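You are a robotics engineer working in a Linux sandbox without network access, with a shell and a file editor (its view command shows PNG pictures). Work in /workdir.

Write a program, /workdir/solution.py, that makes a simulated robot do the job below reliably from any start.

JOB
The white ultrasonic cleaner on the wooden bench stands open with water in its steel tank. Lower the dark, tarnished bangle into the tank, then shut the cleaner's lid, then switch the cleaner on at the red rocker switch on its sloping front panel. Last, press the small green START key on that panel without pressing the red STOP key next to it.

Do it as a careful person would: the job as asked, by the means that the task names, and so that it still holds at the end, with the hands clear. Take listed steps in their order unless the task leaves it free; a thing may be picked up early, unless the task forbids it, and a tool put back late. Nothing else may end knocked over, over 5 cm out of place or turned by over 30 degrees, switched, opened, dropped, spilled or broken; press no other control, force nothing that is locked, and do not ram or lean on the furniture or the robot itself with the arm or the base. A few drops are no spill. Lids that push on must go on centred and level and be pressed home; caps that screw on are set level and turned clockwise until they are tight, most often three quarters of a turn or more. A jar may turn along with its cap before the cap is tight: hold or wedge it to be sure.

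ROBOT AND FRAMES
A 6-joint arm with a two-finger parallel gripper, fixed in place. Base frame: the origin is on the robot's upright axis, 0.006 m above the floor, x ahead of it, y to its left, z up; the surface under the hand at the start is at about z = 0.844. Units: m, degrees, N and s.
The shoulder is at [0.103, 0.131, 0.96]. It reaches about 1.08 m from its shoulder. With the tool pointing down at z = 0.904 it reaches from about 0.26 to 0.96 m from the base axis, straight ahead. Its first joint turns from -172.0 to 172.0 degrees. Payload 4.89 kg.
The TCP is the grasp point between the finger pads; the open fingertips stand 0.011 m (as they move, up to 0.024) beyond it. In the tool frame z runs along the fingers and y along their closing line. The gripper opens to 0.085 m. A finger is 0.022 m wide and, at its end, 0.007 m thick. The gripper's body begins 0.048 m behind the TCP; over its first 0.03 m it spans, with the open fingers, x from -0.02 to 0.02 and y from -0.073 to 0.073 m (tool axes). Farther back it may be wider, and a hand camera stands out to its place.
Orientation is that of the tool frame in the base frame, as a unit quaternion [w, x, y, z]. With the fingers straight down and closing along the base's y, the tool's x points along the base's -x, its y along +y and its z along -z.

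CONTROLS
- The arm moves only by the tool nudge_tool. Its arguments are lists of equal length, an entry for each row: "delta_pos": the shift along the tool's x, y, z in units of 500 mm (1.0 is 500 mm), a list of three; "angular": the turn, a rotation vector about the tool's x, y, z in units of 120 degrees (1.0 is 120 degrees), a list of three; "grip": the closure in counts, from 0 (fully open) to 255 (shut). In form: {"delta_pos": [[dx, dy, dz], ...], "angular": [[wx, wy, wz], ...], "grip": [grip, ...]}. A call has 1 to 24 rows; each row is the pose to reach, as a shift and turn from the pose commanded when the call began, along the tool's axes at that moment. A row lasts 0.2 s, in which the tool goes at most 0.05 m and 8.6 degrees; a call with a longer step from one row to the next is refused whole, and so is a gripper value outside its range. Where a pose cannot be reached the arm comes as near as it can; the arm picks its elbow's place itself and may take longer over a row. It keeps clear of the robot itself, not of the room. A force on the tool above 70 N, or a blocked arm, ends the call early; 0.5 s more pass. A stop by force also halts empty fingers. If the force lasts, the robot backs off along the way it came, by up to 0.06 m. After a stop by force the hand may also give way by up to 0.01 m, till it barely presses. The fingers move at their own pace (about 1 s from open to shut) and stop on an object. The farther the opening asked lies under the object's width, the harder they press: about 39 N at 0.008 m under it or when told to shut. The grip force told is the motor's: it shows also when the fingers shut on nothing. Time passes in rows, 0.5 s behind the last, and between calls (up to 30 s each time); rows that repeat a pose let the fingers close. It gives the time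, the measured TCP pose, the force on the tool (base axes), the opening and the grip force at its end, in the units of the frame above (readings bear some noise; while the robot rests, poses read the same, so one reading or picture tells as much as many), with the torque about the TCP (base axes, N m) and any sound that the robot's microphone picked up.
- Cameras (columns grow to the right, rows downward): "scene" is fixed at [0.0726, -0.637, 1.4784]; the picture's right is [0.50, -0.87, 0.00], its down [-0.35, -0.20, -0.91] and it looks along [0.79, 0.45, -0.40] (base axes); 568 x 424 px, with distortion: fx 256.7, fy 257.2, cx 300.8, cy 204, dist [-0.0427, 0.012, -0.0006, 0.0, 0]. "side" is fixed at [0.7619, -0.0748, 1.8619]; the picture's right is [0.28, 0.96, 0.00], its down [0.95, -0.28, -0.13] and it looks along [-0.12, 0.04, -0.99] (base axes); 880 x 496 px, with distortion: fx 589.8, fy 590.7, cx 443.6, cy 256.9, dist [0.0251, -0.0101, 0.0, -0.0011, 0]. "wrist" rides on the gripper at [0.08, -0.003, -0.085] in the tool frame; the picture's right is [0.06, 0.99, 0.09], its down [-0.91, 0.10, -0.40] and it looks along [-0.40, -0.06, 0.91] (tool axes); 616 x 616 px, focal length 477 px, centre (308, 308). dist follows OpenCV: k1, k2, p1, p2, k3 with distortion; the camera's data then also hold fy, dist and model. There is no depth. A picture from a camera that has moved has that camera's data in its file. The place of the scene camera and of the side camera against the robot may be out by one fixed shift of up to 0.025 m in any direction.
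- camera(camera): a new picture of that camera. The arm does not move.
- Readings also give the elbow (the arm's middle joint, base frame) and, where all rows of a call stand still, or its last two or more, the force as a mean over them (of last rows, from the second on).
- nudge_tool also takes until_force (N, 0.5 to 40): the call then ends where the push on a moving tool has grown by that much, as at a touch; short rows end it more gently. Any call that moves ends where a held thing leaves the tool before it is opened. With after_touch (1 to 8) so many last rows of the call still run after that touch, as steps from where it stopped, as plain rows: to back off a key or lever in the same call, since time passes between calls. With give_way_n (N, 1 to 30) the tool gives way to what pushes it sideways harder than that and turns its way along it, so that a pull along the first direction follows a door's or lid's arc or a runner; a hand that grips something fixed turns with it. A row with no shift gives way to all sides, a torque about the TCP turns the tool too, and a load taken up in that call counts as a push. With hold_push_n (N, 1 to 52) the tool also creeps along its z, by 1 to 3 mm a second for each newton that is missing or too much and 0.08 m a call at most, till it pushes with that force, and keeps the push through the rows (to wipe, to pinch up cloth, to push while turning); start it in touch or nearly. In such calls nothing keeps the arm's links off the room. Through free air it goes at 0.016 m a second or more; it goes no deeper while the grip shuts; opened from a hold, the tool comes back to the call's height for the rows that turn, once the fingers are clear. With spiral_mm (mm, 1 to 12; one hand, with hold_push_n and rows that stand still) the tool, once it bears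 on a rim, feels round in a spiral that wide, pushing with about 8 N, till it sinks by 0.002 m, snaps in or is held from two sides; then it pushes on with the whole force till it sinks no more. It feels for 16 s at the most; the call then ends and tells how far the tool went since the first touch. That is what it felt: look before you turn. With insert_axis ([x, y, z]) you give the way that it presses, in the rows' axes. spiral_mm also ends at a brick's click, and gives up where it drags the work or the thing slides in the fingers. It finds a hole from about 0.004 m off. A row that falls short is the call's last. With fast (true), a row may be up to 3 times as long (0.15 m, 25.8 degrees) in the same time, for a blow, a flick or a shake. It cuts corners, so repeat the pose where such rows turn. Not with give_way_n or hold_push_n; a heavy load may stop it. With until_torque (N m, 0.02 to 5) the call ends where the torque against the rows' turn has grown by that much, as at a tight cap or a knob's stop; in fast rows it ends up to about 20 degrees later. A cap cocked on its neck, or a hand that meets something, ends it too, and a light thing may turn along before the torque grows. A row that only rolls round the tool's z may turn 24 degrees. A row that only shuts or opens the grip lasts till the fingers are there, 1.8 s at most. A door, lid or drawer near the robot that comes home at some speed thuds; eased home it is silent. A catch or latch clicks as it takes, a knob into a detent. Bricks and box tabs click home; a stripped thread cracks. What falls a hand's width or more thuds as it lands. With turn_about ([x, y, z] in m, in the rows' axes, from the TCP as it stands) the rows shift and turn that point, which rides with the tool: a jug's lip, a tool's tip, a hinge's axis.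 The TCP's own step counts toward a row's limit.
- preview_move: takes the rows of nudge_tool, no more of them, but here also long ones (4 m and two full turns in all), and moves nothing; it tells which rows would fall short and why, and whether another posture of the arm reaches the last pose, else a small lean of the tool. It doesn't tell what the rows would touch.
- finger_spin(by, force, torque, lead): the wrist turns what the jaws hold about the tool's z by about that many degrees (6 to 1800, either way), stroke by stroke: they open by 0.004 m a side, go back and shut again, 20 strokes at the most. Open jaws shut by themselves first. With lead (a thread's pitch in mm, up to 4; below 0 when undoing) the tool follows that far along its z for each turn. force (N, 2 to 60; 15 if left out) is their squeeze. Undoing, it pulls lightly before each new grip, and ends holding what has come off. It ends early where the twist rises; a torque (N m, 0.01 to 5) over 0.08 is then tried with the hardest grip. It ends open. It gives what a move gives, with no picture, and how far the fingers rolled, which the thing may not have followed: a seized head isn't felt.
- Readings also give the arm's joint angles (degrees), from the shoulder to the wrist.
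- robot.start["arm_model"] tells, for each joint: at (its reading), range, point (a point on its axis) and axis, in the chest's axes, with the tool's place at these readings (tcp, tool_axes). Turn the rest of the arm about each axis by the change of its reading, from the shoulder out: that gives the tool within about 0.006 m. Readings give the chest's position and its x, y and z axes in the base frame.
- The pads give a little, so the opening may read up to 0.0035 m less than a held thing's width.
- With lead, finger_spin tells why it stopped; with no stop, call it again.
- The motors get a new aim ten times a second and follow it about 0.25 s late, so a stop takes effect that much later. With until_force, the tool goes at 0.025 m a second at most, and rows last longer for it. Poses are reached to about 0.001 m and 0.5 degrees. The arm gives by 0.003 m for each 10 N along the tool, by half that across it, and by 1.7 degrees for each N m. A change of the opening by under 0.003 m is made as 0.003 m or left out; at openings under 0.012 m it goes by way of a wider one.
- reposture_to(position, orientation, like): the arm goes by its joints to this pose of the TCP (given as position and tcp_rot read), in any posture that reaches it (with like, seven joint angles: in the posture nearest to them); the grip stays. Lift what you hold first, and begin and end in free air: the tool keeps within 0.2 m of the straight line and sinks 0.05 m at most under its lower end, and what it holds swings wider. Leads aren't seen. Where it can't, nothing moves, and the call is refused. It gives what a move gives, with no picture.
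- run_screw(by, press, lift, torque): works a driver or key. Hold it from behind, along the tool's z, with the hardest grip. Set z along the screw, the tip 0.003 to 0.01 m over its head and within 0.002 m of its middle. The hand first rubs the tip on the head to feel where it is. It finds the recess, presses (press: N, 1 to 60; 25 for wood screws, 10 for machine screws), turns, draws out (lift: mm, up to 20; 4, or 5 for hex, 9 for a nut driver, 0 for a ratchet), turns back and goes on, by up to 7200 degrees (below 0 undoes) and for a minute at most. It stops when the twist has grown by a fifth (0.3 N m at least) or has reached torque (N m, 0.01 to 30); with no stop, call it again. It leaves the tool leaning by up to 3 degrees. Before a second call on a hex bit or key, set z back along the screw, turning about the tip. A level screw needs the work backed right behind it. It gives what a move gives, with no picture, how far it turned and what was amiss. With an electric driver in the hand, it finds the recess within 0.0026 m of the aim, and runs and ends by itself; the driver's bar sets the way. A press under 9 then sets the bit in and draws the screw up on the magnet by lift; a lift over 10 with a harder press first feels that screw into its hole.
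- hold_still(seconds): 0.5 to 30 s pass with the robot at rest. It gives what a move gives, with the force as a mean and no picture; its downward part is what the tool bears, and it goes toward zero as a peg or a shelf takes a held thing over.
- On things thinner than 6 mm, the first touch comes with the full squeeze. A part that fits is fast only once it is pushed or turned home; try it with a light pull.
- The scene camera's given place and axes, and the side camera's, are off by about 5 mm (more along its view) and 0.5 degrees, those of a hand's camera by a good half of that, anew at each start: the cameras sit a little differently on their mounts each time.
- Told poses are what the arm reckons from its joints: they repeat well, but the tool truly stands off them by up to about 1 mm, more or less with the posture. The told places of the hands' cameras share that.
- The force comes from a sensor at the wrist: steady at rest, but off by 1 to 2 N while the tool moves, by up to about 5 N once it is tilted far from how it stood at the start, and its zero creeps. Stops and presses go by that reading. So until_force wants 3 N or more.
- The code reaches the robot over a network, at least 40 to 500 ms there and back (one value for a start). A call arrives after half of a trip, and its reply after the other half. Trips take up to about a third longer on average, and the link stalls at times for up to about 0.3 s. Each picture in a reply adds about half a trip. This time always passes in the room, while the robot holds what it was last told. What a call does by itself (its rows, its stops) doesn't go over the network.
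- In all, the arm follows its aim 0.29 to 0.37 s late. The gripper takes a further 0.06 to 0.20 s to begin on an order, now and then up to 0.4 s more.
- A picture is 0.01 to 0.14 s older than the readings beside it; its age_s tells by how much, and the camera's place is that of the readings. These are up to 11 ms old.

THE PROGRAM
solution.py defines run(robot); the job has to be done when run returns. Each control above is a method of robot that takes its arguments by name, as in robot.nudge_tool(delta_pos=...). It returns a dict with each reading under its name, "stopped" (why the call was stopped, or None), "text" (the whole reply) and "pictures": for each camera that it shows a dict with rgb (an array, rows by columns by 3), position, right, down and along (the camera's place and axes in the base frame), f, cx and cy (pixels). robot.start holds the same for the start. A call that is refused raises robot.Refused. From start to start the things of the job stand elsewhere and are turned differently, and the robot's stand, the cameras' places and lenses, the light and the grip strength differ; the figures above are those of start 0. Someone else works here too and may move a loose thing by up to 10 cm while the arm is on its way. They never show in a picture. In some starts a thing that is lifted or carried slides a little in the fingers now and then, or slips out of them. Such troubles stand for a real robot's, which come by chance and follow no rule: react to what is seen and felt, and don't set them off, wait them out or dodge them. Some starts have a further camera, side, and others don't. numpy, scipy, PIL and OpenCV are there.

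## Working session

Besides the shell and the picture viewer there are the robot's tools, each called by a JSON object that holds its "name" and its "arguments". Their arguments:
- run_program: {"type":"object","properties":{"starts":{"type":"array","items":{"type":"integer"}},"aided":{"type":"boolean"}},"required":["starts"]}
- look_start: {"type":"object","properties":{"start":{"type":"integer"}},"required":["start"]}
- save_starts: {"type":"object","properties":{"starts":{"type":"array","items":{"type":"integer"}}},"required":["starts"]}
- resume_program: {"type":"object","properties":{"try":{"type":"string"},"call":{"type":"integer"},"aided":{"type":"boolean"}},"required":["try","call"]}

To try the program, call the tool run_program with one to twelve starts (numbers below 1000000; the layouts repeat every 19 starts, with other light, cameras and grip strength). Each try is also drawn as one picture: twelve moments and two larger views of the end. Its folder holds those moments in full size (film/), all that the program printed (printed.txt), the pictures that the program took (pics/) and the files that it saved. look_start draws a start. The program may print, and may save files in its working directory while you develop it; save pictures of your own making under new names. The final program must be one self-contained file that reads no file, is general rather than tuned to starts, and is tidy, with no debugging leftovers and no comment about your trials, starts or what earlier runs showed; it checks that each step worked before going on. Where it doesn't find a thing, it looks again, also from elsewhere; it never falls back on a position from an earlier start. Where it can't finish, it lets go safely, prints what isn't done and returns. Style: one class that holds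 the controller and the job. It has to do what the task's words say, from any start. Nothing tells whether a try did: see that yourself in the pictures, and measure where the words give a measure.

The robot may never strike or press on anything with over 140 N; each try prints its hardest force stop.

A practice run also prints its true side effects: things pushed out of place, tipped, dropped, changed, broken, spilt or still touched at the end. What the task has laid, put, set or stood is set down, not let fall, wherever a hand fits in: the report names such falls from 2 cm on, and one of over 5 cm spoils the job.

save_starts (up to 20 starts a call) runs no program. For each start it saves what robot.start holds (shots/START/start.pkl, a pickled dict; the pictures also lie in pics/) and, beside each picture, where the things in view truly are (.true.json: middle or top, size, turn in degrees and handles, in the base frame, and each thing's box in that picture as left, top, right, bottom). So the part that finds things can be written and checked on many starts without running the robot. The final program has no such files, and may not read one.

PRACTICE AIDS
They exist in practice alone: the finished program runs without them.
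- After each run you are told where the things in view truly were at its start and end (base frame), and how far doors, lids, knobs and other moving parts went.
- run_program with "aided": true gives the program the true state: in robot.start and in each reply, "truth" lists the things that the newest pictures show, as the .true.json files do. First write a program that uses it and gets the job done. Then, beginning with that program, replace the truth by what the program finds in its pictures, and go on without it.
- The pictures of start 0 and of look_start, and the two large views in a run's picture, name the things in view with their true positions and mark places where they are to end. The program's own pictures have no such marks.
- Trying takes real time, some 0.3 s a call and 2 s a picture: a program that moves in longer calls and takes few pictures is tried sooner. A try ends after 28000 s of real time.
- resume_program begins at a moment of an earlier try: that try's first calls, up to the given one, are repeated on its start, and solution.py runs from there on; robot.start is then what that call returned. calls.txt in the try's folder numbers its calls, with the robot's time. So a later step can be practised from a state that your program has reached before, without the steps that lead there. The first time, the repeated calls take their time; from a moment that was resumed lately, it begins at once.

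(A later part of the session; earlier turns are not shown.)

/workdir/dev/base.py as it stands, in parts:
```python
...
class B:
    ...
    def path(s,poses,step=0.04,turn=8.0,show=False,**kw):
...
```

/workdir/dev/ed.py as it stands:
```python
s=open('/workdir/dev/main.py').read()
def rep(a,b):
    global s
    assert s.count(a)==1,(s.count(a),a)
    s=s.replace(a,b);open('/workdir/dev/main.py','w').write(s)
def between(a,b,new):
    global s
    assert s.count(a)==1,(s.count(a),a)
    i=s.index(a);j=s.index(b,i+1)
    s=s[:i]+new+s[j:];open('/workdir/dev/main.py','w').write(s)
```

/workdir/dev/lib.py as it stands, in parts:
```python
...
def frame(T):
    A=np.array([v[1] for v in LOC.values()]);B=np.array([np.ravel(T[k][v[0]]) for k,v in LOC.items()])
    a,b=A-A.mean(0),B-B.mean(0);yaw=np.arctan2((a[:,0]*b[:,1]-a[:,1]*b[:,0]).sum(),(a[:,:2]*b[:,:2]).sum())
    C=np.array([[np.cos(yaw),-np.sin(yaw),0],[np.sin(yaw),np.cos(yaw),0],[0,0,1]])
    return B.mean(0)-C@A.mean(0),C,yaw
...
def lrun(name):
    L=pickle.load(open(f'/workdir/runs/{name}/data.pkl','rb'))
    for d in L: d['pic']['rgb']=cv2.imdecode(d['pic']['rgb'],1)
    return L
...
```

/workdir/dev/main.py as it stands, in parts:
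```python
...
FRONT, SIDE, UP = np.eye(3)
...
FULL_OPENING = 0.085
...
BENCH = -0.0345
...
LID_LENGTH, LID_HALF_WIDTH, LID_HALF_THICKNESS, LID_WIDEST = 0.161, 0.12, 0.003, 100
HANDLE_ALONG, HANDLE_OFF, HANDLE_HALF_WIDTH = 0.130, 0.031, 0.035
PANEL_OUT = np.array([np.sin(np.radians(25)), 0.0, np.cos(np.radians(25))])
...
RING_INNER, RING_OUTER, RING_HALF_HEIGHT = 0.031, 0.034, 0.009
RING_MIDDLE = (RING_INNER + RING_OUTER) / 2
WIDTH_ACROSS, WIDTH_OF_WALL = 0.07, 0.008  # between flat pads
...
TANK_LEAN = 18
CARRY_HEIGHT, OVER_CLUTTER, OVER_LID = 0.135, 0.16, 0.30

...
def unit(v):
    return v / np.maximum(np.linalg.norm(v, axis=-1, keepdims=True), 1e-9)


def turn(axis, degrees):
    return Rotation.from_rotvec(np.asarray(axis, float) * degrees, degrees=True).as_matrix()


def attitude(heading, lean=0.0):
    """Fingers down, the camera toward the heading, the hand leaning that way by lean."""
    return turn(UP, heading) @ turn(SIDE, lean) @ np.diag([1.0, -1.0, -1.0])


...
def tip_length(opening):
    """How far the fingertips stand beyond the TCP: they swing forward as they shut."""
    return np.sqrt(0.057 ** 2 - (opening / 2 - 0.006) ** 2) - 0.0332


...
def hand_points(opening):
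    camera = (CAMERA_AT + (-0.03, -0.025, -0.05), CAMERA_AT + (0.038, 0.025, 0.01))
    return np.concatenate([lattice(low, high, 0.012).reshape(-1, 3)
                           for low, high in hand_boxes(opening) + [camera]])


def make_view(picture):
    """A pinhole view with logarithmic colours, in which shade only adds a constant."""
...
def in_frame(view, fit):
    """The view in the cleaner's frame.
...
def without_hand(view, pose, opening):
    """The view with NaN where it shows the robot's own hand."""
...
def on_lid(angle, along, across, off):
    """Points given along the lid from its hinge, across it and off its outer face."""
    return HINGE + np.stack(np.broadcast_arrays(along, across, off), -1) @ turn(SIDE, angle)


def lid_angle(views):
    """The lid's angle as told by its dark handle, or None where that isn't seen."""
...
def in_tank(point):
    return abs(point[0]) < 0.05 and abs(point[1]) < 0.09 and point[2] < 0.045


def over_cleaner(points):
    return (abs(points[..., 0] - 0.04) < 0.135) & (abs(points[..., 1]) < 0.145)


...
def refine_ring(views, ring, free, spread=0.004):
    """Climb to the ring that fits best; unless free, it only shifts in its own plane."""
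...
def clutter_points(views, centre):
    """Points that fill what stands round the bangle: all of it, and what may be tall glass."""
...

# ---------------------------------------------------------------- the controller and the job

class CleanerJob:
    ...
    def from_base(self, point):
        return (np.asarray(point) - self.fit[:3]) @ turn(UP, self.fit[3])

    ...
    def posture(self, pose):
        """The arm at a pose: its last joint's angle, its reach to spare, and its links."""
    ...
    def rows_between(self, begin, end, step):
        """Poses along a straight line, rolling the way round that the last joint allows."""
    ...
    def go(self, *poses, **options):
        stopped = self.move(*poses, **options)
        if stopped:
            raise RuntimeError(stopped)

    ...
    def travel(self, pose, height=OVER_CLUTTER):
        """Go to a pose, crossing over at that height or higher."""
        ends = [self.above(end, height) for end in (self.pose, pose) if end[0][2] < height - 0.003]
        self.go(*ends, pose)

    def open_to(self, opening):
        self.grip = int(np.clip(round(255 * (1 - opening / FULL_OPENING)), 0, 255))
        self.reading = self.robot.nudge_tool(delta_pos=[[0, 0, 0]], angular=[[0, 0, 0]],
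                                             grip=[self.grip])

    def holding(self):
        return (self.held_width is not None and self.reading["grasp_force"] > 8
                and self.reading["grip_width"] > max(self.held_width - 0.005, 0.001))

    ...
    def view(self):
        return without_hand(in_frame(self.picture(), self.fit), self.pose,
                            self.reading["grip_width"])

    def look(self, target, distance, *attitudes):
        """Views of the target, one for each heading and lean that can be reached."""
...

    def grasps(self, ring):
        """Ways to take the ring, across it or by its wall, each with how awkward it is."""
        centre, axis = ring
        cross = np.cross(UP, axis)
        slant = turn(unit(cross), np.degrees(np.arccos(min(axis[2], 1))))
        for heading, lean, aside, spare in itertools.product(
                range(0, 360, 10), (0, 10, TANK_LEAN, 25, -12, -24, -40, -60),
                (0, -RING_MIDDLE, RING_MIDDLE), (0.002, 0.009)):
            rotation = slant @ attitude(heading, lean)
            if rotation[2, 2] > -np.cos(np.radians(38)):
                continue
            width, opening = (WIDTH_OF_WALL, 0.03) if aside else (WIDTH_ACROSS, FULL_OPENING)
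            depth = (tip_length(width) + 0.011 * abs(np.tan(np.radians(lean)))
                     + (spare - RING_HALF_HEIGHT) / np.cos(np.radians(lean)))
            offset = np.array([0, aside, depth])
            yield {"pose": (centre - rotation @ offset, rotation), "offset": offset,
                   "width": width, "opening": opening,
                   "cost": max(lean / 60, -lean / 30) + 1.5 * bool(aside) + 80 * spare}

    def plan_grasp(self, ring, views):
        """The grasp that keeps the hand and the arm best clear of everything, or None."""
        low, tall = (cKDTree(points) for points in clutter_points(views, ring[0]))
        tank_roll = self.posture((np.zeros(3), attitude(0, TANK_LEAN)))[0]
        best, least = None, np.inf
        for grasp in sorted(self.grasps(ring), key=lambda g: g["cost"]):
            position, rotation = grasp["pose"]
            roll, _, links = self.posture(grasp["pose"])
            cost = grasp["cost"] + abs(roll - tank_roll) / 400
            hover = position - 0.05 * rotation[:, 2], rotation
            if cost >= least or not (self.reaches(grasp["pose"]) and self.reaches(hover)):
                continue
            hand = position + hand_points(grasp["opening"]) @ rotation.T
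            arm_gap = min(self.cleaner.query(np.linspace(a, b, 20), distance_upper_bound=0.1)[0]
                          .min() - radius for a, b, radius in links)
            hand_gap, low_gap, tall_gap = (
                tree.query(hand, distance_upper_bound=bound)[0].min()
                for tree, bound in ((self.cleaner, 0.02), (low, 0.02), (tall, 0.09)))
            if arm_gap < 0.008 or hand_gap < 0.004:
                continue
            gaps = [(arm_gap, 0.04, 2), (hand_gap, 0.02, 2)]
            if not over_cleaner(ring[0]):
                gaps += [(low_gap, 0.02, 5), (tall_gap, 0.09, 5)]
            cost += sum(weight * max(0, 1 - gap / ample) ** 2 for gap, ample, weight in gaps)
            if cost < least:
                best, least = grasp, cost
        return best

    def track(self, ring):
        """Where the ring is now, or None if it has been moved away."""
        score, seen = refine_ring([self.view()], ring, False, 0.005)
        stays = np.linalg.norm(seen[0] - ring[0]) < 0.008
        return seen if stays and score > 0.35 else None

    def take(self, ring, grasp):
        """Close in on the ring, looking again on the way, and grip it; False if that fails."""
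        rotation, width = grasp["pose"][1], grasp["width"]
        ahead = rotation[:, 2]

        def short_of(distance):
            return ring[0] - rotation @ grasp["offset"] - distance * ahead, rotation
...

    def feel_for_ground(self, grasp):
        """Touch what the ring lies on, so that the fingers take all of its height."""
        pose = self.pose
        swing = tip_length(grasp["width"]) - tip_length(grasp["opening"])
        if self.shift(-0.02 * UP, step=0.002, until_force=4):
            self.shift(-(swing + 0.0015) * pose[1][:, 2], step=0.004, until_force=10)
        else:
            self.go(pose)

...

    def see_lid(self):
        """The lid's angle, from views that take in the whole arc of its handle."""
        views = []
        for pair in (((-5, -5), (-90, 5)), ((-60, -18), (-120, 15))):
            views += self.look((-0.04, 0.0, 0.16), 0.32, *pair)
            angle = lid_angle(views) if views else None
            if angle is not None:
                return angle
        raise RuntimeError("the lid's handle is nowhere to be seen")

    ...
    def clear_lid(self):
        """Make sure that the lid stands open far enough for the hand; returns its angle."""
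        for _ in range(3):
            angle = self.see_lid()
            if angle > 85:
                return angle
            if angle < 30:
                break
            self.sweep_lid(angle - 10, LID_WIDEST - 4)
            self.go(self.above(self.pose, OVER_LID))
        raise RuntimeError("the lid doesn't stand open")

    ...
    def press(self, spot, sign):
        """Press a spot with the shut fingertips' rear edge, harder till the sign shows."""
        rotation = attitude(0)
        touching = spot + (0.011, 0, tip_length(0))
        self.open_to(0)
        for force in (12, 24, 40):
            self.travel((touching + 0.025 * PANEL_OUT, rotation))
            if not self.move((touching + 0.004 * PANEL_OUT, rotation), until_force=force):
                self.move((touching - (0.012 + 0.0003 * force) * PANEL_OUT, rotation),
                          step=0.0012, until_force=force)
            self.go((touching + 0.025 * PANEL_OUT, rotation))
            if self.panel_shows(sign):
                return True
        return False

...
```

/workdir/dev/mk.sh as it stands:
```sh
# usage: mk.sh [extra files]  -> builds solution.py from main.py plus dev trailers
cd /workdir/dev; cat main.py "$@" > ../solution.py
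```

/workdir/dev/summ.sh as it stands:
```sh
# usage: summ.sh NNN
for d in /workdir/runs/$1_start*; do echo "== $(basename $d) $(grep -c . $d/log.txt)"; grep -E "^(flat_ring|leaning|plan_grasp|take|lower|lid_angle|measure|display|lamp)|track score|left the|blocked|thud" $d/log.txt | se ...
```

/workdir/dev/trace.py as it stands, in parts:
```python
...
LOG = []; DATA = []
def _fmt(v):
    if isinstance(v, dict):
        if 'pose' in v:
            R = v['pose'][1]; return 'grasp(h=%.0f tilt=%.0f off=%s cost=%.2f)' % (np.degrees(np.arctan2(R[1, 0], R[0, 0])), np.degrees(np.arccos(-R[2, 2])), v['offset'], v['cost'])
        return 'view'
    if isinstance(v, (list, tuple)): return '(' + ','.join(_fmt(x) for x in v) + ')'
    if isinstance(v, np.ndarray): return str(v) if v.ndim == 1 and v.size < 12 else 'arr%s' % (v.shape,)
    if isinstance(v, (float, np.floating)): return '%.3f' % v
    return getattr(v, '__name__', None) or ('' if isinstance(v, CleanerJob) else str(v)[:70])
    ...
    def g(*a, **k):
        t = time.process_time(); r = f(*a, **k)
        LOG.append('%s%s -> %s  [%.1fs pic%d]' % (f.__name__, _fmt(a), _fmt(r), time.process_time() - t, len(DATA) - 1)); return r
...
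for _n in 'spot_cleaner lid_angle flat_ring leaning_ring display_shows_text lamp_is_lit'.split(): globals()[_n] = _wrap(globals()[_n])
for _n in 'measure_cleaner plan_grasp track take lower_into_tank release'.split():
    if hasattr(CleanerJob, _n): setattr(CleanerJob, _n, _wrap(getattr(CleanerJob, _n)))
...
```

```bash
cd /workdir; grep -A8 "disp.*False" runs/007_start16/log.txt | cut -c1-150 | head -18; cd dev; cat > t7.py <<'E'
from lib import *
from main import *
import main,os
S=[]
for n in sorted(glob.glob('/workdir/runs/00[67]_*')):
    L=lrun(os.path.basename(n));f=L[-1]['fit']
    o,C,yaw=frame(L[4]['T']);print(n[-8:],np.round(1000*(f[:3]-o)@C,1),round(f[3]-np.degrees(yaw),2))
    I=[d for d in L if 'see_lid' in d['tag']]
    for P in(I[:2],I[2:4]): S.append(([without_hand(in_frame(make_view(d['pic']),f),d['pose'],d['w']) for d in P],P[1]['T']['ultrasonic cleaner lid']['now']))
for al in(0.128,0.130,0.132):
  for off in(0.031,0.033,0.035):
    main.HANDLE_ALONG,main.HANDLE_OFF=al,off
    e=np.array([(lid_angle(v) if lid_angle(v) is not None else np.nan)-t for v,t in S]);print(al,off,np.round(e[::2],1),np.round(e[1::2],1))
E
python3 t7.py
```

```text
display_shows_text(view) -> False  [0.0s pic16]
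  . t=95.2 n=1  [ 0.1513 -0.0333  0.1879] w=0.0000 gf=33 q6=-151 el=36 
  . t=96.9 n=5  [ 0.134  -0.0915  0.0679] w=0.0000 gf=33 q6=-159 el=74 
  . t=98.5 n=1 12 [ 0.125  -0.0921  0.0487] w=0.0000 gf=33 q6=-159 el=77 
  . t=101.2 n=17 12 [ 0.1231 -0.0919  0.0458] w=0.0000 gf=32 q6=-159 el=78 ['stopped in row 11: TOUCH']
  . t=102.1 n=1  [ 0.1337 -0.0926  0.0673] w=0.0000 gf=33 q6=-158 el=74 
  . t=103.8 n=5  [ 0.1519 -0.0325  0.1889] w=0.0000 gf=33 q6=-152 el=35 
display_shows_text(view) -> False  [0.0s pic17]
  . t=105.7 n=5  [ 0.1345 -0.0915  0.0667] w=0.0000 gf=33 q6=-159 el=74 
  . t=107.2 n=1 24 [ 0.125  -0.0925  0.0487] w=0.0000 gf=33 q6=-158 el=77 
  . t=111.6 n=20 24 [ 0.1208 -0.0925  0.0426] w=0.0000 gf=32 q6=-159 el=79 ['heard: click', 'stopped in row 19: TOUCH']
  . t=112.5 n=1  [ 0.1351 -0.0928  0.0661] w=0.0000 gf=33 q6=-159 el=73 
  . t=114.3 n=5  [ 0.1515 -0.0325  0.1893] w=0.0000 gf=33 q6=-151 el=36 
display_shows_text(view) -> True  [0.0s pic18]
  . t=115.4 n=1  [ 0.1517 -0.0325  0.189 ] w=0.0000 gf=33 q6=-151 el=36 
  . t=117.2 n=5  [ 0.16   -0.0482  0.0509] w=0.0000 gf=33 q6=-156 el=64 
6_start0 [-0.2  0.1 -0.6] -0.03
_start10 [-0.2  0.5  0.8] 0.13
_start11 [ 0.3 -0.5  0.4] -0.01
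_start13 [ 0.7 -0.  -0.4] -0.22
_start14 [-0.4 -0.9 -1.2] 0.08
_start16 [ 0.4 -0.1 -0.3] -0.2
7_start5 [-0.1 -0.7  0.3] -0.08
7_start6 [ 0.6  0.1 -0.2] -0.11
7_start9 [-0.3  0.6  0. ] 0.09
0.128 0.031 [1.8 1.3 1.3 0.9 1.7 1.5 1.3 1.5 1.8] [  nan  -1.5   nan   nan   nan  -1.5 -91.    nan   nan]
0.128 0.033 [0.5 0.3 0.3 0.2 0.7 0.5 0.3 0.5 0.8] [  nan  -1.2  -1.8  -1.8   nan  -1.5 -90.7  -1.8   nan]
0.128 0.035 [-0.5 -0.7 -0.7 -0.8 -0.3 -0.5 -0.7 -0.5 -0.2] [ -1.8  -1.2  -1.8  -1.8   nan  -1.2 -90.7  -1.5   nan]
0.13 0.031 [1.  0.8 0.8 0.9 1.  1.  0.8 0.8 1. ] [  0.2   1.8   1.2   1.   -0.2   2.  -87.4   0.5   0. ]
0.13 0.033 [ 0.  -0.2 -0.2 -0.1  0.2  0.  -0.2 -0.2  0. ] [  0.5   2.2   1.8   1.2  -0.2   2.5 -87.4   0.8   0.2]
0.13 0.035 [-1.  -1.2 -1.2 -1.3 -1.  -0.8 -1.2 -1.  -1. ] [  1.    2.2   1.8   1.5  -0.2   2.8 -87.2   1.    0.8]
0.132 0.031 [0.2 0.3 0.3 0.2 0.2 0.8 0.3 0.  0.5] [  4.    5.    4.8   4.5   4.    5.2 -84.2   4.5   4.2]
0.132 0.033 [-0.8 -0.7 -0.5 -0.8 -0.5 -0.2 -0.5 -0.8 -0.8] [  3.8   4.8   4.8   4.5   4.    5.  -84.4   4.2   4.2]
0.132 0.035 [-1.5 -1.7 -1.5 -1.8 -1.8 -1.  -1.5 -1.8 -2. ] [  3.5   4.5   4.5   4.2   3.8   4.5 -85.    4.    4. ]
```

```bash
cd /workdir/dev && python3 - <<'E'
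from ed import *
rep("= 0.130, 0.031, 0.035","= 0.130, 0.033, 0.035")
rep("CARRY_HEIGHT, OVER_CLUTTER, OVER_LID = 0.135, 0.16, 0.30","OVER_RIM, OVER_CLUTTER, OVER_LID = 0.125, 0.16, 0.30  # heights of the TCP")
between("    def grasps(self, ring):","    def feel_for_ground",'''    def plan_grasp(self, ring, views):
        """The grasp that keeps the hand and the arm best clear of everything, or None."""
        low, tall = (cKDTree(points) for points in clutter_points(views, ring[0]))
        tank_roll = self.posture((np.zeros(3), attitude(0, TANK_LEAN)))[0]
        ground = 0 if in_tank(ring[0]) else BENCH
        best, least = None, np.inf
        for grasp in sorted(ring_grasps(ring), key=lambda g: g["cost"]):
            if grasp["cost"] >= least:
                break
            position, rotation = grasp["pose"]
            hand = position + grasp["hand"] @ rotation.T
            hover = position - HOVER * rotation[:, 2], rotation
            if hand[:, 2].min() < ground or not all(map(self.reaches, (grasp["pose"], hover))):
                continue
            roll, _, links = self.posture(grasp["pose"])
            arm_gap = min(self.cleaner.query(np.linspace(a, b, 20), distance_upper_bound=0.1)[0]
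                          .min() - radius for a, b, radius in links)
            hand_gap, low_gap, tall_gap = (
                tree.query(hand, distance_upper_bound=bound)[0].min()
                for tree, bound in ((self.cleaner, 0.02), (low, 0.02), (tall, 0.07)))
            if arm_gap < 0.008 or hand_gap < 0.004:
                continue
            gaps = [(arm_gap, 0.04, 2), (hand_gap, 0.02, 2)]
            if not over_cleaner(ring[0]):
                gaps += [(low_gap, 0.02, 5), (tall_gap, 0.07, 5)]
            cost = (grasp["cost"] + abs(roll - tank_roll) / 400
                    + sum(weight * max(0, 1 - gap / ample) ** 2 for gap, ample, weight in gaps))
            if cost < least:
                best, least = grasp, cost
        if best is not None:
            way_is_free = tall.query(np.linspace(ring[0], np.zeros(3)))[0].min() > 0.08
            best["height"] = OVER_RIM if way_is_free else OVER_CLUTTER
        return best

    def still_there(self, ring):
        score, seen = refine_ring([self.view()], ring, False, 0.003)
        return score > 0.35 and np.linalg.norm(seen[0] - ring[0]) < 0.007

    def take(self, ring, grasp):
        """Close in on the ring, looking again on the way, and grip it; False if that fails."""
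        position, rotation = grasp["pose"]
        hover, halfway = ((position - back * rotation[:, 2], rotation)
                          for back in (HOVER, HOVER / 2))
        self.open_to(grasp["opening"])
        self.travel(hover)
        if self.still_there(ring) and all(
                not self.move(pose, step=0.004, until_force=4) and self.still_there(ring)
                for pose in (halfway, grasp["pose"])):
            if ring[1][2] == 1:
                self.feel_for_ground(grasp)
            self.held_width = grasp["width"]
            self.open_to(self.held_width - 0.014)
            if self.holding() and self.reading["grip_width"] < self.held_width + 0.005:
                return True
            self.held_width = None
            self.open_to(grasp["opening"])
        self.go(hover, step=0.02)
        return False

''')
rep('''# ---------------------------------------------------------------- the controller and the job
''','''def ring_grasps(ring):
    """Ways to take the ring, across it or by its wall, each with how awkward it is."""
    centre, axis = ring
    slant = turn(unit(np.cross(UP, axis)), np.degrees(np.arccos(min(axis[2], 1))))
    for aside in (0, -RING_MIDDLE, RING_MIDDLE):
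        width, opening = (WIDTH_OF_WALL, 0.03) if aside else (WIDTH_ACROSS, FULL_OPENING)
        hand = np.concatenate([hand_points(opening), hand_points(width)])
        for heading, lean in itertools.product(
                range(0, 360, 10), (0, 10, TANK_LEAN, 25, 40, -12, -24, -40, -60, -80)):
            rotation = slant @ attitude(heading, lean)
            if rotation[2, 2] > -np.cos(np.radians(38)) or (aside and lean < -40):
                continue
            for bite in (0.007, 0.003, -0.002):  # how far the fingertips pass the centre
                if bite + RING_HALF_HEIGHT * np.cos(np.radians(lean)) < 0.006:
                    continue
                offset = np.array([0, aside, tip_length(width) - bite])
                yield {"pose": (centre - rotation @ offset, rotation), "offset": offset,
                       "width": width, "opening": opening, "hand": hand,
                       "cost": max(lean / 60, -lean / 30) + 1.5 * bool(aside) - 70 * bite}


# ---------------------------------------------------------------- the controller and the job
''')
rep("# heights of the TCP\n","# heights of the TCP\nHOVER = 0.05\n")
s=open('main.py').read().replace("CARRY_HEIGHT",'grasp["height"]').replace("position - 0.05 * rotation","position - HOVER * rotation");open('main.py','w').write(s)
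E
python3 - <<'E'
from ed import *
between("    def see_lid(self):","            angle = lid_angle",'''    def see_lid(self, expected):
        """The lid's angle; looks where its handle is expected, then along its whole arc."""
        views = []
        for aim, attitudes in ((expected, ((-5, 10), (-90, 5))), (55, ((-60, -18), (-120, 15)))):
            views += self.look(on_lid(aim, 0.11, 0, 0), 0.3, *attitudes)
''')
rep('''            angle = self.see_lid()
            if angle > 85''','''            angle = self.see_lid(LID_WIDEST - 20)
            if angle > 85''')
rep("angle = self.see_lid()","angle = self.see_lid(0)")
rep("for force in (12, 24, 40):","for force in (15, 28, 45):")
E
sed -i 's/np.arccos(-R\[2, 2\])/np.arccos(min(1, -R[2, 2]))/; s/plan_grasp track take/plan_grasp take/' trace.py
cat > drop.py <<'E'


class DropJob(CleanerJob):
    drops = 6
    def __init__(s, r):
        super().__init__(r); s.rng = np.random.default_rng(int(abs(r.start['position'][1]) * 1e4) + int(r.start['pictures']['wrist']['rgb'].sum()) % 1000 + SEED); s.armed = False
    def truth(s):
        b = s.robot.T.get('bangle')
        if b: LOG.append('TRUTH %s tilt %s' % (s.from_base(b['centre']), b.get('tilt')))
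    def inspect(s, t):
        s.robot.T.pop('bangle', None); r = super().inspect(t); s.truth(); return r
    def lower_into_tank(s, grasp):
        s.armed = s.drops > 0 and not in_tank(s.pose[0]); s.x = s.rng.uniform(*XR)
        if s.drops == 1: s.x = s.rng.uniform(0.0, 0.07)
        r = super().lower_into_tank(grasp); s.armed = False; return r
    def move(s, *poses, step=0.04, **o):
        if s.armed and poses[-1][0][0] < 0.02:
            rows = [row for a, b in zip((s.pose,) + poses, poses) for row in s.rows_between(a, b, 0.004)]
            row = next((r for r in rows if r[0][0] < s.x and r[0][2] > 0.11), rows[-1])
            super().move(poses[0], row, step=step); s.drops -= 1; s.armed = False
            s.open_to(s.held_width + 0.015); LOG.append('DROP at %s' % row[0]); return 'dropped'
        return super().move(*poses, step=step, **o)
    def shut_lid(s): raise RuntimeError('test over, loaded')
JOB = DropJob
SEED = 0; XR = (0.09, 0.22)
E
sed -i 's/\^(flat_ring|/^(DROP|TRUTH|flat_ring|/' summ.sh; sed -i 's/| tr .\\n. .;. ; echo/| tr "\\n" ";" | sed "s,DROP,\\n  DROP,g"; echo/' summ.sh; cat summ.sh; sh mk.sh trace.py drop.py; cd ..; python3 -c "import solution"
```

```text
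# usage: summ.sh NNN
for d in /workdir/runs/$1_start*; do echo "== $(basename $d) $(grep -c . $d/log.txt)"; grep -E "^(DROP|TRUTH|flat_ring|leaning|plan_grasp|take|lower|lid_angle|measure|display|lamp)|track score|left the|blocked|thud" $d/log.txt | sed -E 's/^([a-z_]+)\(.*\) -> /\1 /; s/ +\[[0-9.]+s pic[0-9]+\]//; s/,\[0\. 0\. 1\.\]//; s/ +/ /g; s/track score/tr/; s/lower_into_tank/low/; s/display_shows_text/disp/; s/measure_cleaner/meas/; s/plan_grasp grasp//; s/ off=\[0. 0. 0.0089\]//' | tr "\n" ";" | sed "s,DROP,\n  DROP,g"; echo; doneTraceback (most recent call last):
  File "<string>", line 1, in <module>
    import solution
  File "/workdir/solution.py", line 963, in <module>
    _track = CleanerJob.track
             ^^^^^^^^^^^^^^^^
AttributeError: type object 'CleanerJob' has no attribute 'track'
```

{"name": "run_program", "arguments": {"starts": [0,1,4,8], "aided": true}}

```text
start 0: the program crashed; ended at 0 s after 0 calls; force stops 0; side effects: none; picture: runs/008_start0/film.png
truly, at the start (base frame, m): bangle middle [0.88, -0.203, 0.853], turned -46.0 degrees; cleaner tank top [0.718, 0.029, 0.878], turned 48.0 degrees; ultrasonic cleaner lid middle [0.644, 0.095, 1.038], turned to 100.0 degrees (shut 0.0, open 100.0); ultrasonic cleaner power switch middle [0.749, -0.121, 0.888], turned to -7.0 degrees (shut -7.0, open 7.0); ultrasonic cleaner start key middle [0.789, -0.098, 0.879], slid to -0.0 (shut 0.0, open 0.003); ultrasonic cleaner stop key middle [0.818, -0.065, 0.879], slid to -0.0 (shut 0.0, open 0.003); foil press lever middle [0.467, -0.377, 1.126], turned to -0.0 degrees (shut 0.0, open 70.0); foil press power switch middle [0.57, -0.2, 0.908], turned to -7.0 degrees (shut -7.0, open 7.0)
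truly, at the end (base frame, m): bangle middle [0.88, -0.203, 0.853], turned -46.0 degrees; cleaner tank top [0.718, 0.029, 0.878], turned 48.0 degrees; ultrasonic cleaner lid middle [0.644, 0.095, 1.038], turned to 100.0 degrees (shut 0.0, open 100.0); ultrasonic cleaner power switch middle [0.749, -0.121, 0.888], turned to -7.0 degrees (shut -7.0, open 7.0); ultrasonic cleaner start key middle [0.789, -0.098, 0.879], slid to -0.0 (shut 0.0, open 0.003); ultrasonic cleaner stop key middle [0.818, -0.065, 0.879], slid to -0.0 (shut 0.0, open 0.003); foil press lever middle [0.467, -0.377, 1.126], turned to -0.0 degrees (shut 0.0, open 70.0); foil press power switch middle [0.57, -0.2, 0.908], turned to -7.0 degrees (shut -7.0, open 7.0)
truly, parts that move: ultrasonic cleaner lid turns from 0 (shut) to 100 (open) degrees: 100 at the start, 100 to 100 on the way, 100 at the end; ultrasonic cleaner power switch turns from -7 (shut) to 7 (open) degrees: -7 at the start, -7 to -7 on the way, -7 at the end; ultrasonic cleaner start key slides from 0 (shut) to 3 (open) mm: -0 at the start, -0 to -0 on the way, -0 at the end; ultrasonic cleaner stop key slides from 0 (shut) to 3 (open) mm: -0 at the start, -0 to -0 on the way, -0 at the end; foil press lever turns from 0 (shut) to 70 (open) degrees: -0 at the start, -0 to -0 on the way, -0 at the end; foil press power switch turns from -7 (shut) to 7 (open) degrees: -7 at the start, -7 to -7 on the way, -7 at the end
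Traceback (most recent call last):
  File "solution.py", line 963, in <module>
    _track = CleanerJob.track
             ^^^^^^^^^^^^^^^^
AttributeError: type object 'CleanerJob' has no attribute 'track'

start 1: the program crashed; ended at 0 s after 0 calls; force stops 0; side effects: none; picture: runs/008_start1/film.png
truly, at the start (base frame, m): bangle middle [0.88, -0.16, 0.853], turned 169.0 degrees; cleaner tank top [0.705, 0.048, 0.879], turned 50.0 degrees; ultrasonic cleaner lid middle [0.642, 0.101, 1.04], turned to 88.6 degrees (shut 0.0, open 100.0); ultrasonic cleaner power switch middle [0.741, -0.101, 0.888], turned to -7.0 degrees (shut -7.0, open 7.0); ultrasonic cleaner start key middle [0.78, -0.077, 0.88], slid to -0.0 (shut 0.0, open 0.003); ultrasonic cleaner stop key middle [0.808, -0.043, 0.88], slid to -0.0 (shut 0.0, open 0.003); foil press lever middle [0.468, -0.366, 1.127], turned to -0.0 degrees (shut 0.0, open 70.0); foil press ram middle [0.504, -0.344, 0.972], slid to -0.0 (shut 0.0, open 0.042); foil press power switch middle [0.565, -0.186, 0.909], turned to -7.0 degrees (shut -7.0, open 7.0)
truly, at the end (base frame, m): bangle middle [0.88, -0.16, 0.853], turned 169.0 degrees; cleaner tank top [0.705, 0.048, 0.879], turned 50.0 degrees; ultrasonic cleaner lid middle [0.642, 0.101, 1.04], turned to 88.6 degrees (shut 0.0, open 100.0); ultrasonic cleaner power switch middle [0.741, -0.101, 0.888], turned to -7.0 degrees (shut -7.0, open 7.0); ultrasonic cleaner start key middle [0.78, -0.077, 0.88], slid to -0.0 (shut 0.0, open 0.003); ultrasonic cleaner stop key middle [0.808, -0.043, 0.88], slid to -0.0 (shut 0.0, open 0.003); foil press lever middle [0.468, -0.366, 1.127], turned to -0.0 degrees (shut 0.0, open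 70.0); foil press ram middle [0.504, -0.344, 0.972], slid to -0.0 (shut 0.0, open 0.042); foil press power switch middle [0.565, -0.186, 0.909], turned to -7.0 degrees (shut -7.0, open 7.0)
truly, parts that move: ultrasonic cleaner lid turns from 0 (shut) to 100 (open) degrees: 88.6 at the start, 88.6 to 88.6 on the way, 88.6 at the end; ultrasonic cleaner power switch turns from -7 (shut) to 7 (open) degrees: -7 at the start, -7 to -7 on the way, -7 at the end; ultrasonic cleaner start key slides from 0 (shut) to 3 (open) mm: -0 at the start, -0 to -0 on the way, -0 at the end; ultrasonic cleaner stop key slides from 0 (shut) to 3 (open) mm: -0 at the start, -0 to -0 on the way, -0 at the end; foil press lever turns from 0 (shut) to 70 (open) degrees: -0 at the start, -0 to -0 on the way, -0 at the end; foil press ram slides from 0 (shut) to 42 (open) mm: -0 at the start, -0 to -0 on the way, -0 at the end; foil press power switch turns from -7 (shut) to 7 (open) degrees: -7 at the start, -7 to -7 on the way, -7 at the end
Traceback (most recent call last):
  File "solution.py", line 963, in <module>
    _track = CleanerJob.track
             ^^^^^^^^^^^^^^^^
AttributeError: type object 'CleanerJob' has no attribute 'track'

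start 4: the program crashed; ended at 0 s after 0 calls; force stops 0; side effects: none; picture: runs/008_start4/film.png
truly, at the start (base frame, m): bangle middle [0.805, -0.169, 0.854], turned -44.0 degrees; cleaner tank top [0.635, 0.059, 0.879], turned 50.0 degrees; ultrasonic cleaner lid middle [0.566, 0.118, 1.04], turned to 94.1 degrees (shut 0.0, open 100.0); ultrasonic cleaner power switch middle [0.669, -0.091, 0.889], turned to -7.0 degrees (shut -7.0, open 7.0); ultrasonic cleaner start key middle [0.709, -0.066, 0.88], slid to -0.0 (shut 0.0, open 0.003); ultrasonic cleaner stop key middle [0.737, -0.033, 0.88], slid to -0.0 (shut 0.0, open 0.003)
truly, at the end (base frame, m): bangle middle [0.805, -0.169, 0.854], turned -44.0 degrees; cleaner tank top [0.635, 0.059, 0.879], turned 50.0 degrees; ultrasonic cleaner lid middle [0.566, 0.118, 1.04], turned to 94.1 degrees (shut 0.0, open 100.0); ultrasonic cleaner power switch middle [0.669, -0.091, 0.889], turned to -7.0 degrees (shut -7.0, open 7.0); ultrasonic cleaner start key middle [0.709, -0.066, 0.88], slid to -0.0 (shut 0.0, open 0.003); ultrasonic cleaner stop key middle [0.737, -0.033, 0.88], slid to -0.0 (shut 0.0, open 0.003)
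truly, parts that move: ultrasonic cleaner lid turns from 0 (shut) to 100 (open) degrees: 94.1 at the start, 94.1 to 94.1 on the way, 94.1 at the end; ultrasonic cleaner power switch turns from -7 (shut) to 7 (open) degrees: -7 at the start, -7 to -7 on the way, -7 at the end; ultrasonic cleaner start key slides from 0 (shut) to 3 (open) mm: -0 at the start, -0 to -0 on the way, -0 at the end; ultrasonic cleaner stop key slides from 0 (shut) to 3 (open) mm: -0 at the start, -0 to -0 on the way, -0 at the end
Traceback (most recent call last):
  File "solution.py", line 963, in <module>
    _track = CleanerJob.track
             ^^^^^^^^^^^^^^^^
AttributeError: type object 'CleanerJob' has no attribute 'track'

start 8: the program crashed; ended at 0 s after 0 calls; force stops 0; side effects: none; picture: runs/008_start8/film.png
truly, at the start (base frame, m): bangle middle [0.782, -0.123, 0.868], turned 137.0 degrees; cleaner tank top [0.645, 0.066, 0.894], turned 52.0 degrees; ultrasonic cleaner lid middle [0.58, 0.118, 1.055], turned to 88.6 degrees (shut 0.0, open 100.0); ultrasonic cleaner power switch middle [0.685, -0.082, 0.903], turned to -7.0 degrees (shut -7.0, open 7.0); ultrasonic cleaner start key middle [0.724, -0.056, 0.895], slid to -0.0 (shut 0.0, open 0.003); ultrasonic cleaner stop key middle [0.751, -0.021, 0.895], slid to -0.0 (shut 0.0, open 0.003); foil press lever middle [0.42, -0.354, 1.142], turned to -0.0 degrees (shut 0.0, open 70.0); foil press ram middle [0.455, -0.331, 0.987], slid to -0.0 (shut 0.0, open 0.042); foil press power switch middle [0.511, -0.172, 0.924], turned to -7.0 degrees (shut -7.0, open 7.0)
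truly, at the end (base frame, m): bangle middle [0.782, -0.123, 0.868], turned 137.0 degrees; cleaner tank top [0.645, 0.066, 0.894], turned 52.0 degrees; ultrasonic cleaner lid middle [0.58, 0.118, 1.055], turned to 88.6 degrees (shut 0.0, open 100.0); ultrasonic cleaner power switch middle [0.685, -0.082, 0.903], turned to -7.0 degrees (shut -7.0, open 7.0); ultrasonic cleaner start key middle [0.724, -0.056, 0.895], slid to -0.0 (shut 0.0, open 0.003); ultrasonic cleaner stop key middle [0.751, -0.021, 0.895], slid to -0.0 (shut 0.0, open 0.003); foil press lever middle [0.42, -0.354, 1.142], turned to -0.0 degrees (shut 0.0, open 70.0); foil press ram middle [0.455, -0.331, 0.987], slid to -0.0 (shut 0.0, open 0.042); foil press power switch middle [0.511, -0.172, 0.924], turned to -7.0 degrees (shut -7.0, open 7.0)
truly, parts that move: ultrasonic cleaner lid turns from 0 (shut) to 100 (open) degrees: 88.6 at the start, 88.6 to 88.6 on the way, 88.6 at the end; ultrasonic cleaner power switch turns from -7 (shut) to 7 (open) degrees: -7 at the start, -7 to -7 on the way, -7 at the end; ultrasonic cleaner start key slides from 0 (shut) to 3 (open) mm: -0 at the start, -0 to -0 on the way, -0 at the end; ultrasonic cleaner stop key slides from 0 (shut) to 3 (open) mm: -0 at the start, -0 to -0 on the way, -0 at the end; foil press lever turns from 0 (shut) to 70 (open) degrees: -0 at the start, -0 to -0 on the way, -0 at the end; foil press ram slides from 0 (shut) to 42 (open) mm: -0 at the start, -0 to -0 on the way, -0 at the end; foil press power switch turns from -7 (shut) to 7 (open) degrees: -7 at the start, -7 to -7 on the way, -7 at the end
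Traceback (most recent call last):
  File "solution.py", line 963, in <module>
    _track = CleanerJob.track
             ^^^^^^^^^^^^^^^^
AttributeError: type object 'CleanerJob' has no attribute 'track'
```

```bash
cd /workdir; sh dev/summ.sh 008
```

```text
== 008_start0 

== 008_start1 

== 008_start4 

== 008_start8 

grep: /workdir/runs/008_start0/log.txt: No such file or directory
grep: /workdir/runs/008_start0/log.txt: No such file or directory
grep: /workdir/runs/008_start1/log.txt: No such file or directory
grep: /workdir/runs/008_start1/log.txt: No such file or directory
grep: /workdir/runs/008_start4/log.txt: No such file or directory
grep: /workdir/runs/008_start4/log.txt: No such file or directory
grep: /workdir/runs/008_start8/log.txt: No such file or directory
grep: /workdir/runs/008_start8/log.txt: No such file or directory
```

```bash
cd /workdir/dev; sed -i '/^_track = /d' trace.py; sh mk.sh trace.py drop.py; cd ..; python3 -c "import solution; print('ok')"; python3 -m pyflakes dev/main.py 2>&1 | head
```

```text
ok
python3.13: No module named pyflakes
```

{"name": "run_program", "arguments": {"starts": [0,1,4,8], "aided": true}}

```text
start 0: the program ran to its end; ended at 354 s after 219 calls; force stops 0; side effects: dull gold bangle was dropped, not set down; bangle was let fall 11 cm into its place; picture: runs/009_start0/film.png
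truly, at the start (base frame, m): bangle middle [0.88, -0.203, 0.853], turned -46.0 degrees; cleaner tank top [0.718, 0.029, 0.878], turned 48.0 degrees; ultrasonic cleaner lid middle [0.644, 0.095, 1.038], turned to 100.0 degrees (shut 0.0, open 100.0); ultrasonic cleaner power switch middle [0.749, -0.121, 0.888], turned to -7.0 degrees (shut -7.0, open 7.0); ultrasonic cleaner start key middle [0.789, -0.098, 0.879], slid to -0.0 (shut 0.0, open 0.003); ultrasonic cleaner stop key middle [0.818, -0.065, 0.879], slid to -0.0 (shut 0.0, open 0.003); foil press lever middle [0.467, -0.377, 1.126], turned to -0.0 degrees (shut 0.0, open 70.0); foil press power switch middle [0.57, -0.2, 0.908], turned to -7.0 degrees (shut -7.0, open 7.0)
truly, at the end (base frame, m): bangle middle [0.979, -0.301, 0.864], turned -22.0 degrees; cleaner tank top [0.718, 0.029, 0.878], turned 48.0 degrees; ultrasonic cleaner lid middle [0.644, 0.095, 1.038], turned to 100.0 degrees (shut 0.0, open 100.0); ultrasonic cleaner power switch middle [0.749, -0.121, 0.888], turned to -7.0 degrees (shut -7.0, open 7.0); ultrasonic cleaner start key middle [0.789, -0.098, 0.879], slid to -0.0 (shut 0.0, open 0.003); ultrasonic cleaner stop key middle [0.818, -0.065, 0.879], slid to -0.0 (shut 0.0, open 0.003); jewellery tray middle [0.966, -0.331, 0.852], turned 3.0 degrees; pricing gun print key middle [0.777, -0.331, 0.891], slid to -0.0 (shut 0.0, open 0.003); water jug middle [1.064, -0.175, 0.919], turned 26.0 degrees; pricing gun middle [0.757, -0.341, 0.866], turned 115.0 degrees; wallet middle [0.796, -0.475, 0.85], turned 60.0 degrees; ultrasonic cleaner timer dial middle [0.867, 0.005, 0.897], turned to 0.0 degrees (shut 0.0, open 60.0); brooch box middle [1.18, -0.093, 0.864], turned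 48.0 degrees; brooch box middle [1.084, -0.009, 0.864], turned 58.0 degrees; foil press power switch middle [0.57, -0.2, 0.908], turned to -7.0 degrees (shut -7.0, open 7.0); wallet middle [0.703, -0.594, 0.85], turned 46.0 degrees
truly, parts that move: ultrasonic cleaner lid turns from 0 (shut) to 100 (open) degrees: 100 at the start, 100 to 100 on the way, 100 at the end; ultrasonic cleaner power switch turns from -7 (shut) to 7 (open) degrees: -7 at the start, -7 to -7 on the way, -7 at the end; ultrasonic cleaner start key slides from 0 (shut) to 3 (open) mm: -0 at the start, -0 to -0 on the way, -0 at the end; ultrasonic cleaner stop key slides from 0 (shut) to 3 (open) mm: -0 at the start, -0 to -0 on the way, -0 at the end; foil press lever turns from 0 (shut) to 70 (open) degrees: -0 at the start, -0 to -0 on the way, -0 at the end; foil press power switch turns from -7 (shut) to 7 (open) degrees: -7 at the start, -7 to -7 on the way, -7 at the end; ultrasonic cleaner timer dial turns from 0 (shut) to 60 (open) degrees: 0 at the start, 0 to 0 on the way, 0 at the end; pricing gun print key slides from 0 (shut) to 3 (open) mm: -0 at the start, -0 to -0 on the way, -0 at the end
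Stopped: stopped in row 1: the arm was blocked (forearm on something outside); the commanded pose is now the measured one.
Not done: lower the bangle into the tank, shut the lid, switch the cleaner on, press START.

start 1: the program ran to its end; ended at 489 s after 233 calls; force stops 0; side effects: dull gold bangle was dropped, not set down; picture: runs/009_start1/film.png
truly, at the start (base frame, m): bangle middle [0.88, -0.16, 0.853], turned 169.0 degrees; cleaner tank top [0.705, 0.048, 0.879], turned 50.0 degrees; ultrasonic cleaner lid middle [0.642, 0.101, 1.04], turned to 88.6 degrees (shut 0.0, open 100.0); ultrasonic cleaner power switch middle [0.741, -0.101, 0.888], turned to -7.0 degrees (shut -7.0, open 7.0); ultrasonic cleaner start key middle [0.78, -0.077, 0.88], slid to -0.0 (shut 0.0, open 0.003); ultrasonic cleaner stop key middle [0.808, -0.043, 0.88], slid to -0.0 (shut 0.0, open 0.003); foil press lever middle [0.468, -0.366, 1.127], turned to -0.0 degrees (shut 0.0, open 70.0); foil press ram middle [0.504, -0.344, 0.972], slid to -0.0 (shut 0.0, open 0.042); foil press power switch middle [0.565, -0.186, 0.909], turned to -7.0 degrees (shut -7.0, open 7.0)
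truly, at the end (base frame, m): bangle middle [0.745, 0.08, 0.887], turned 153.0 degrees; cleaner tank top [0.705, 0.048, 0.879], turned 50.0 degrees; ultrasonic cleaner lid middle [0.642, 0.101, 1.04], turned to 88.6 degrees (shut 0.0, open 100.0); ultrasonic cleaner power switch middle [0.741, -0.101, 0.888], turned to -7.0 degrees (shut -7.0, open 7.0); ultrasonic cleaner start key middle [0.78, -0.077, 0.88], slid to -0.0 (shut 0.0, open 0.003); ultrasonic cleaner stop key middle [0.808, -0.043, 0.88], slid to -0.0 (shut 0.0, open 0.003); ultrasonic cleaner timer dial middle [0.854, 0.028, 0.898], turned to 0.0 degrees (shut 0.0, open 60.0); pricing gun print key middle [0.785, -0.224, 0.892], slid to -0.0 (shut 0.0, open 0.003); foil press power switch middle [0.565, -0.186, 0.909], turned to -7.0 degrees (shut -7.0, open 7.0); pricing gun middle [0.763, -0.223, 0.867], turned 87.0 degrees; water jug middle [1.042, -0.084, 0.92], turned -12.0 degrees; bag sealer arm middle [0.909, 0.363, 0.934], turned to -0.0 degrees (shut 0.0, open 16.0); brooch box middle [1.093, 0.006, 0.864], turned 40.0 degrees; bag sealer middle [0.996, 0.346, 0.882], turned 50.0 degrees
truly, parts that move: ultrasonic cleaner lid turns from 0 (shut) to 100 (open) degrees: 88.6 at the start, 88.6 to 88.6 on the way, 88.6 at the end; ultrasonic cleaner power switch turns from -7 (shut) to 7 (open) degrees: -7 at the start, -7 to -7 on the way, -7 at the end; ultrasonic cleaner start key slides from 0 (shut) to 3 (open) mm: -0 at the start, -0 to -0 on the way, -0 at the end; ultrasonic cleaner stop key slides from 0 (shut) to 3 (open) mm: -0 at the start, -0 to -0 on the way, -0 at the end; foil press lever turns from 0 (shut) to 70 (open) degrees: -0 at the start, -0 to -0 on the way, -0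 at the end; foil press ram slides from 0 (shut) to 42 (open) mm: -0 at the start, -0 to -0 on the way, -0 at the end; foil press power switch turns from -7 (shut) to 7 (open) degrees: -7 at the start, -7 to -7 on the way, -7 at the end; ultrasonic cleaner timer dial turns from 0 (shut) to 60 (open) degrees: 0 at the start, 0 to 0 on the way, 0 at the end
Stopped: the bangle could not be carried into the tank.
Not done: lower the bangle into the tank, shut the lid, switch the cleaner on, press START.

start 4: the program ran to its end; ended at 253 s after 153 calls; force stops 0; side effects: dull gold bangle was dropped, not set down; bangle was let fall 10 cm into its place; picture: runs/009_start4/film.png
truly, at the start (base frame, m): bangle middle [0.805, -0.169, 0.854], turned -44.0 degrees; cleaner tank top [0.635, 0.059, 0.879], turned 50.0 degrees; ultrasonic cleaner lid middle [0.566, 0.118, 1.04], turned to 94.1 degrees (shut 0.0, open 100.0); ultrasonic cleaner power switch middle [0.669, -0.091, 0.889], turned to -7.0 degrees (shut -7.0, open 7.0); ultrasonic cleaner start key middle [0.709, -0.066, 0.88], slid to -0.0 (shut 0.0, open 0.003); ultrasonic cleaner stop key middle [0.737, -0.033, 0.88], slid to -0.0 (shut 0.0, open 0.003)
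truly, at the end (base frame, m): bangle middle [0.644, 0.033, 0.888], turned -98.0 degrees; cleaner tank top [0.635, 0.059, 0.879], turned 50.0 degrees; ultrasonic cleaner lid middle [0.566, 0.118, 1.04], turned to 94.1 degrees (shut 0.0, open 100.0); ultrasonic cleaner power switch middle [0.669, -0.091, 0.889], turned to -7.0 degrees (shut -7.0, open 7.0); ultrasonic cleaner start key middle [0.709, -0.066, 0.88], slid to -0.0 (shut 0.0, open 0.003); ultrasonic cleaner stop key middle [0.737, -0.033, 0.88], slid to -0.0 (shut 0.0, open 0.003); ultrasonic cleaner timer dial middle [0.784, 0.038, 0.898], turned to 0.0 degrees (shut 0.0, open 60.0); foil press power switch middle [0.491, -0.173, 0.909], turned to -7.0 degrees (shut -7.0, open 7.0); water jug middle [0.961, -0.107, 0.92], turned -8.0 degrees; pricing gun print key middle [0.646, -0.264, 0.892], slid to -0.0 (shut 0.0, open 0.003)
truly, parts that move: ultrasonic cleaner lid turns from 0 (shut) to 100 (open) degrees: 94.1 at the start, 94.1 to 94.1 on the way, 94.1 at the end; ultrasonic cleaner power switch turns from -7 (shut) to 7 (open) degrees: -7 at the start, -7 to -7 on the way, -7 at the end; ultrasonic cleaner start key slides from 0 (shut) to 3 (open) mm: -0 at the start, -0 to -0 on the way, -0 at the end; ultrasonic cleaner stop key slides from 0 (shut) to 3 (open) mm: -0 at the start, -0 to -0 on the way, -0 at the end; ultrasonic cleaner timer dial turns from 0 (shut) to 60 (open) degrees: 0 at the start, 0 to 0 on the way, 0 at the end; foil press lever turns from 0 (shut) to 70 (open) degrees: -0 at the start, -0 to -0 on the way, -0 at the end; pricing gun print key slides from 0 (shut) to 3 (open) mm: -0 at the start, -0 to -0 on the way, -0 at the end; foil press power switch turns from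 -7 (shut) to 7 (open) degrees: -7 at the start, -7 to -7 on the way, -7 at the end
The bangle slipped into the tank and can't be taken up again.
Stopped: test over, loaded.
Not done: shut the lid, switch the cleaner on, press START.

start 8: the program ran to its end; ended at 290 s after 187 calls; force stops 0; side effects: dull gold bangle was dropped, not set down; bangle was let fall 8 cm into its place; picture: runs/009_start8/film.png
truly, at the start (base frame, m): bangle middle [0.782, -0.123, 0.868], turned 137.0 degrees; cleaner tank top [0.645, 0.066, 0.894], turned 52.0 degrees; ultrasonic cleaner lid middle [0.58, 0.118, 1.055], turned to 88.6 degrees (shut 0.0, open 100.0); ultrasonic cleaner power switch middle [0.685, -0.082, 0.903], turned to -7.0 degrees (shut -7.0, open 7.0); ultrasonic cleaner start key middle [0.724, -0.056, 0.895], slid to -0.0 (shut 0.0, open 0.003); ultrasonic cleaner stop key middle [0.751, -0.021, 0.895], slid to -0.0 (shut 0.0, open 0.003); foil press lever middle [0.42, -0.354, 1.142], turned to -0.0 degrees (shut 0.0, open 70.0); foil press ram middle [0.455, -0.331, 0.987], slid to -0.0 (shut 0.0, open 0.042); foil press power switch middle [0.511, -0.172, 0.924], turned to -7.0 degrees (shut -7.0, open 7.0)
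truly, at the end (base frame, m): bangle middle [0.641, 0.07, 0.902], turned 139.0 degrees; cleaner tank top [0.645, 0.066, 0.894], turned 52.0 degrees; ultrasonic cleaner lid middle [0.58, 0.118, 1.055], turned to 88.6 degrees (shut 0.0, open 100.0); ultrasonic cleaner power switch middle [0.685, -0.082, 0.903], turned to -7.0 degrees (shut -7.0, open 7.0); ultrasonic cleaner start key middle [0.724, -0.056, 0.895], slid to -0.0 (shut 0.0, open 0.003); ultrasonic cleaner stop key middle [0.751, -0.021, 0.895], slid to -0.0 (shut 0.0, open 0.003); ultrasonic cleaner timer dial middle [0.795, 0.051, 0.913], turned to 0.0 degrees (shut 0.0, open 60.0); foil press power switch middle [0.511, -0.172, 0.924], turned to -7.0 degrees (shut -7.0, open 7.0); pricing gun print key middle [0.724, -0.221, 0.907], slid to -0.0 (shut 0.0, open 0.003); pricing gun middle [0.704, -0.232, 0.882], turned 118.0 degrees
truly, parts that move: ultrasonic cleaner lid turns from 0 (shut) to 100 (open) degrees: 88.6 at the start, 88.6 to 88.6 on the way, 88.6 at the end; ultrasonic cleaner power switch turns from -7 (shut) to 7 (open) degrees: -7 at the start, -7 to -7 on the way, -7 at the end; ultrasonic cleaner start key slides from 0 (shut) to 3 (open) mm: -0 at the start, -0 to -0 on the way, -0 at the end; ultrasonic cleaner stop key slides from 0 (shut) to 3 (open) mm: -0 at the start, -0 to -0 on the way, -0 at the end; foil press lever turns from 0 (shut) to 70 (open) degrees: -0 at the start, -0 to -0 on the way, -0 at the end; foil press ram slides from 0 (shut) to 42 (open) mm: -0 at the start, -0 to -0 on the way, -0 at the end; foil press power switch turns from -7 (shut) to 7 (open) degrees: -7 at the start, -7 to -7 on the way, -7 at the end; ultrasonic cleaner timer dial turns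 from 0 (shut) to 60 (open) degrees: 0 at the start, 0 to 0 on the way, 0 at the end
Stopped: test over, loaded.
Not done: shut the lid, switch the cleaner on, press START.
```

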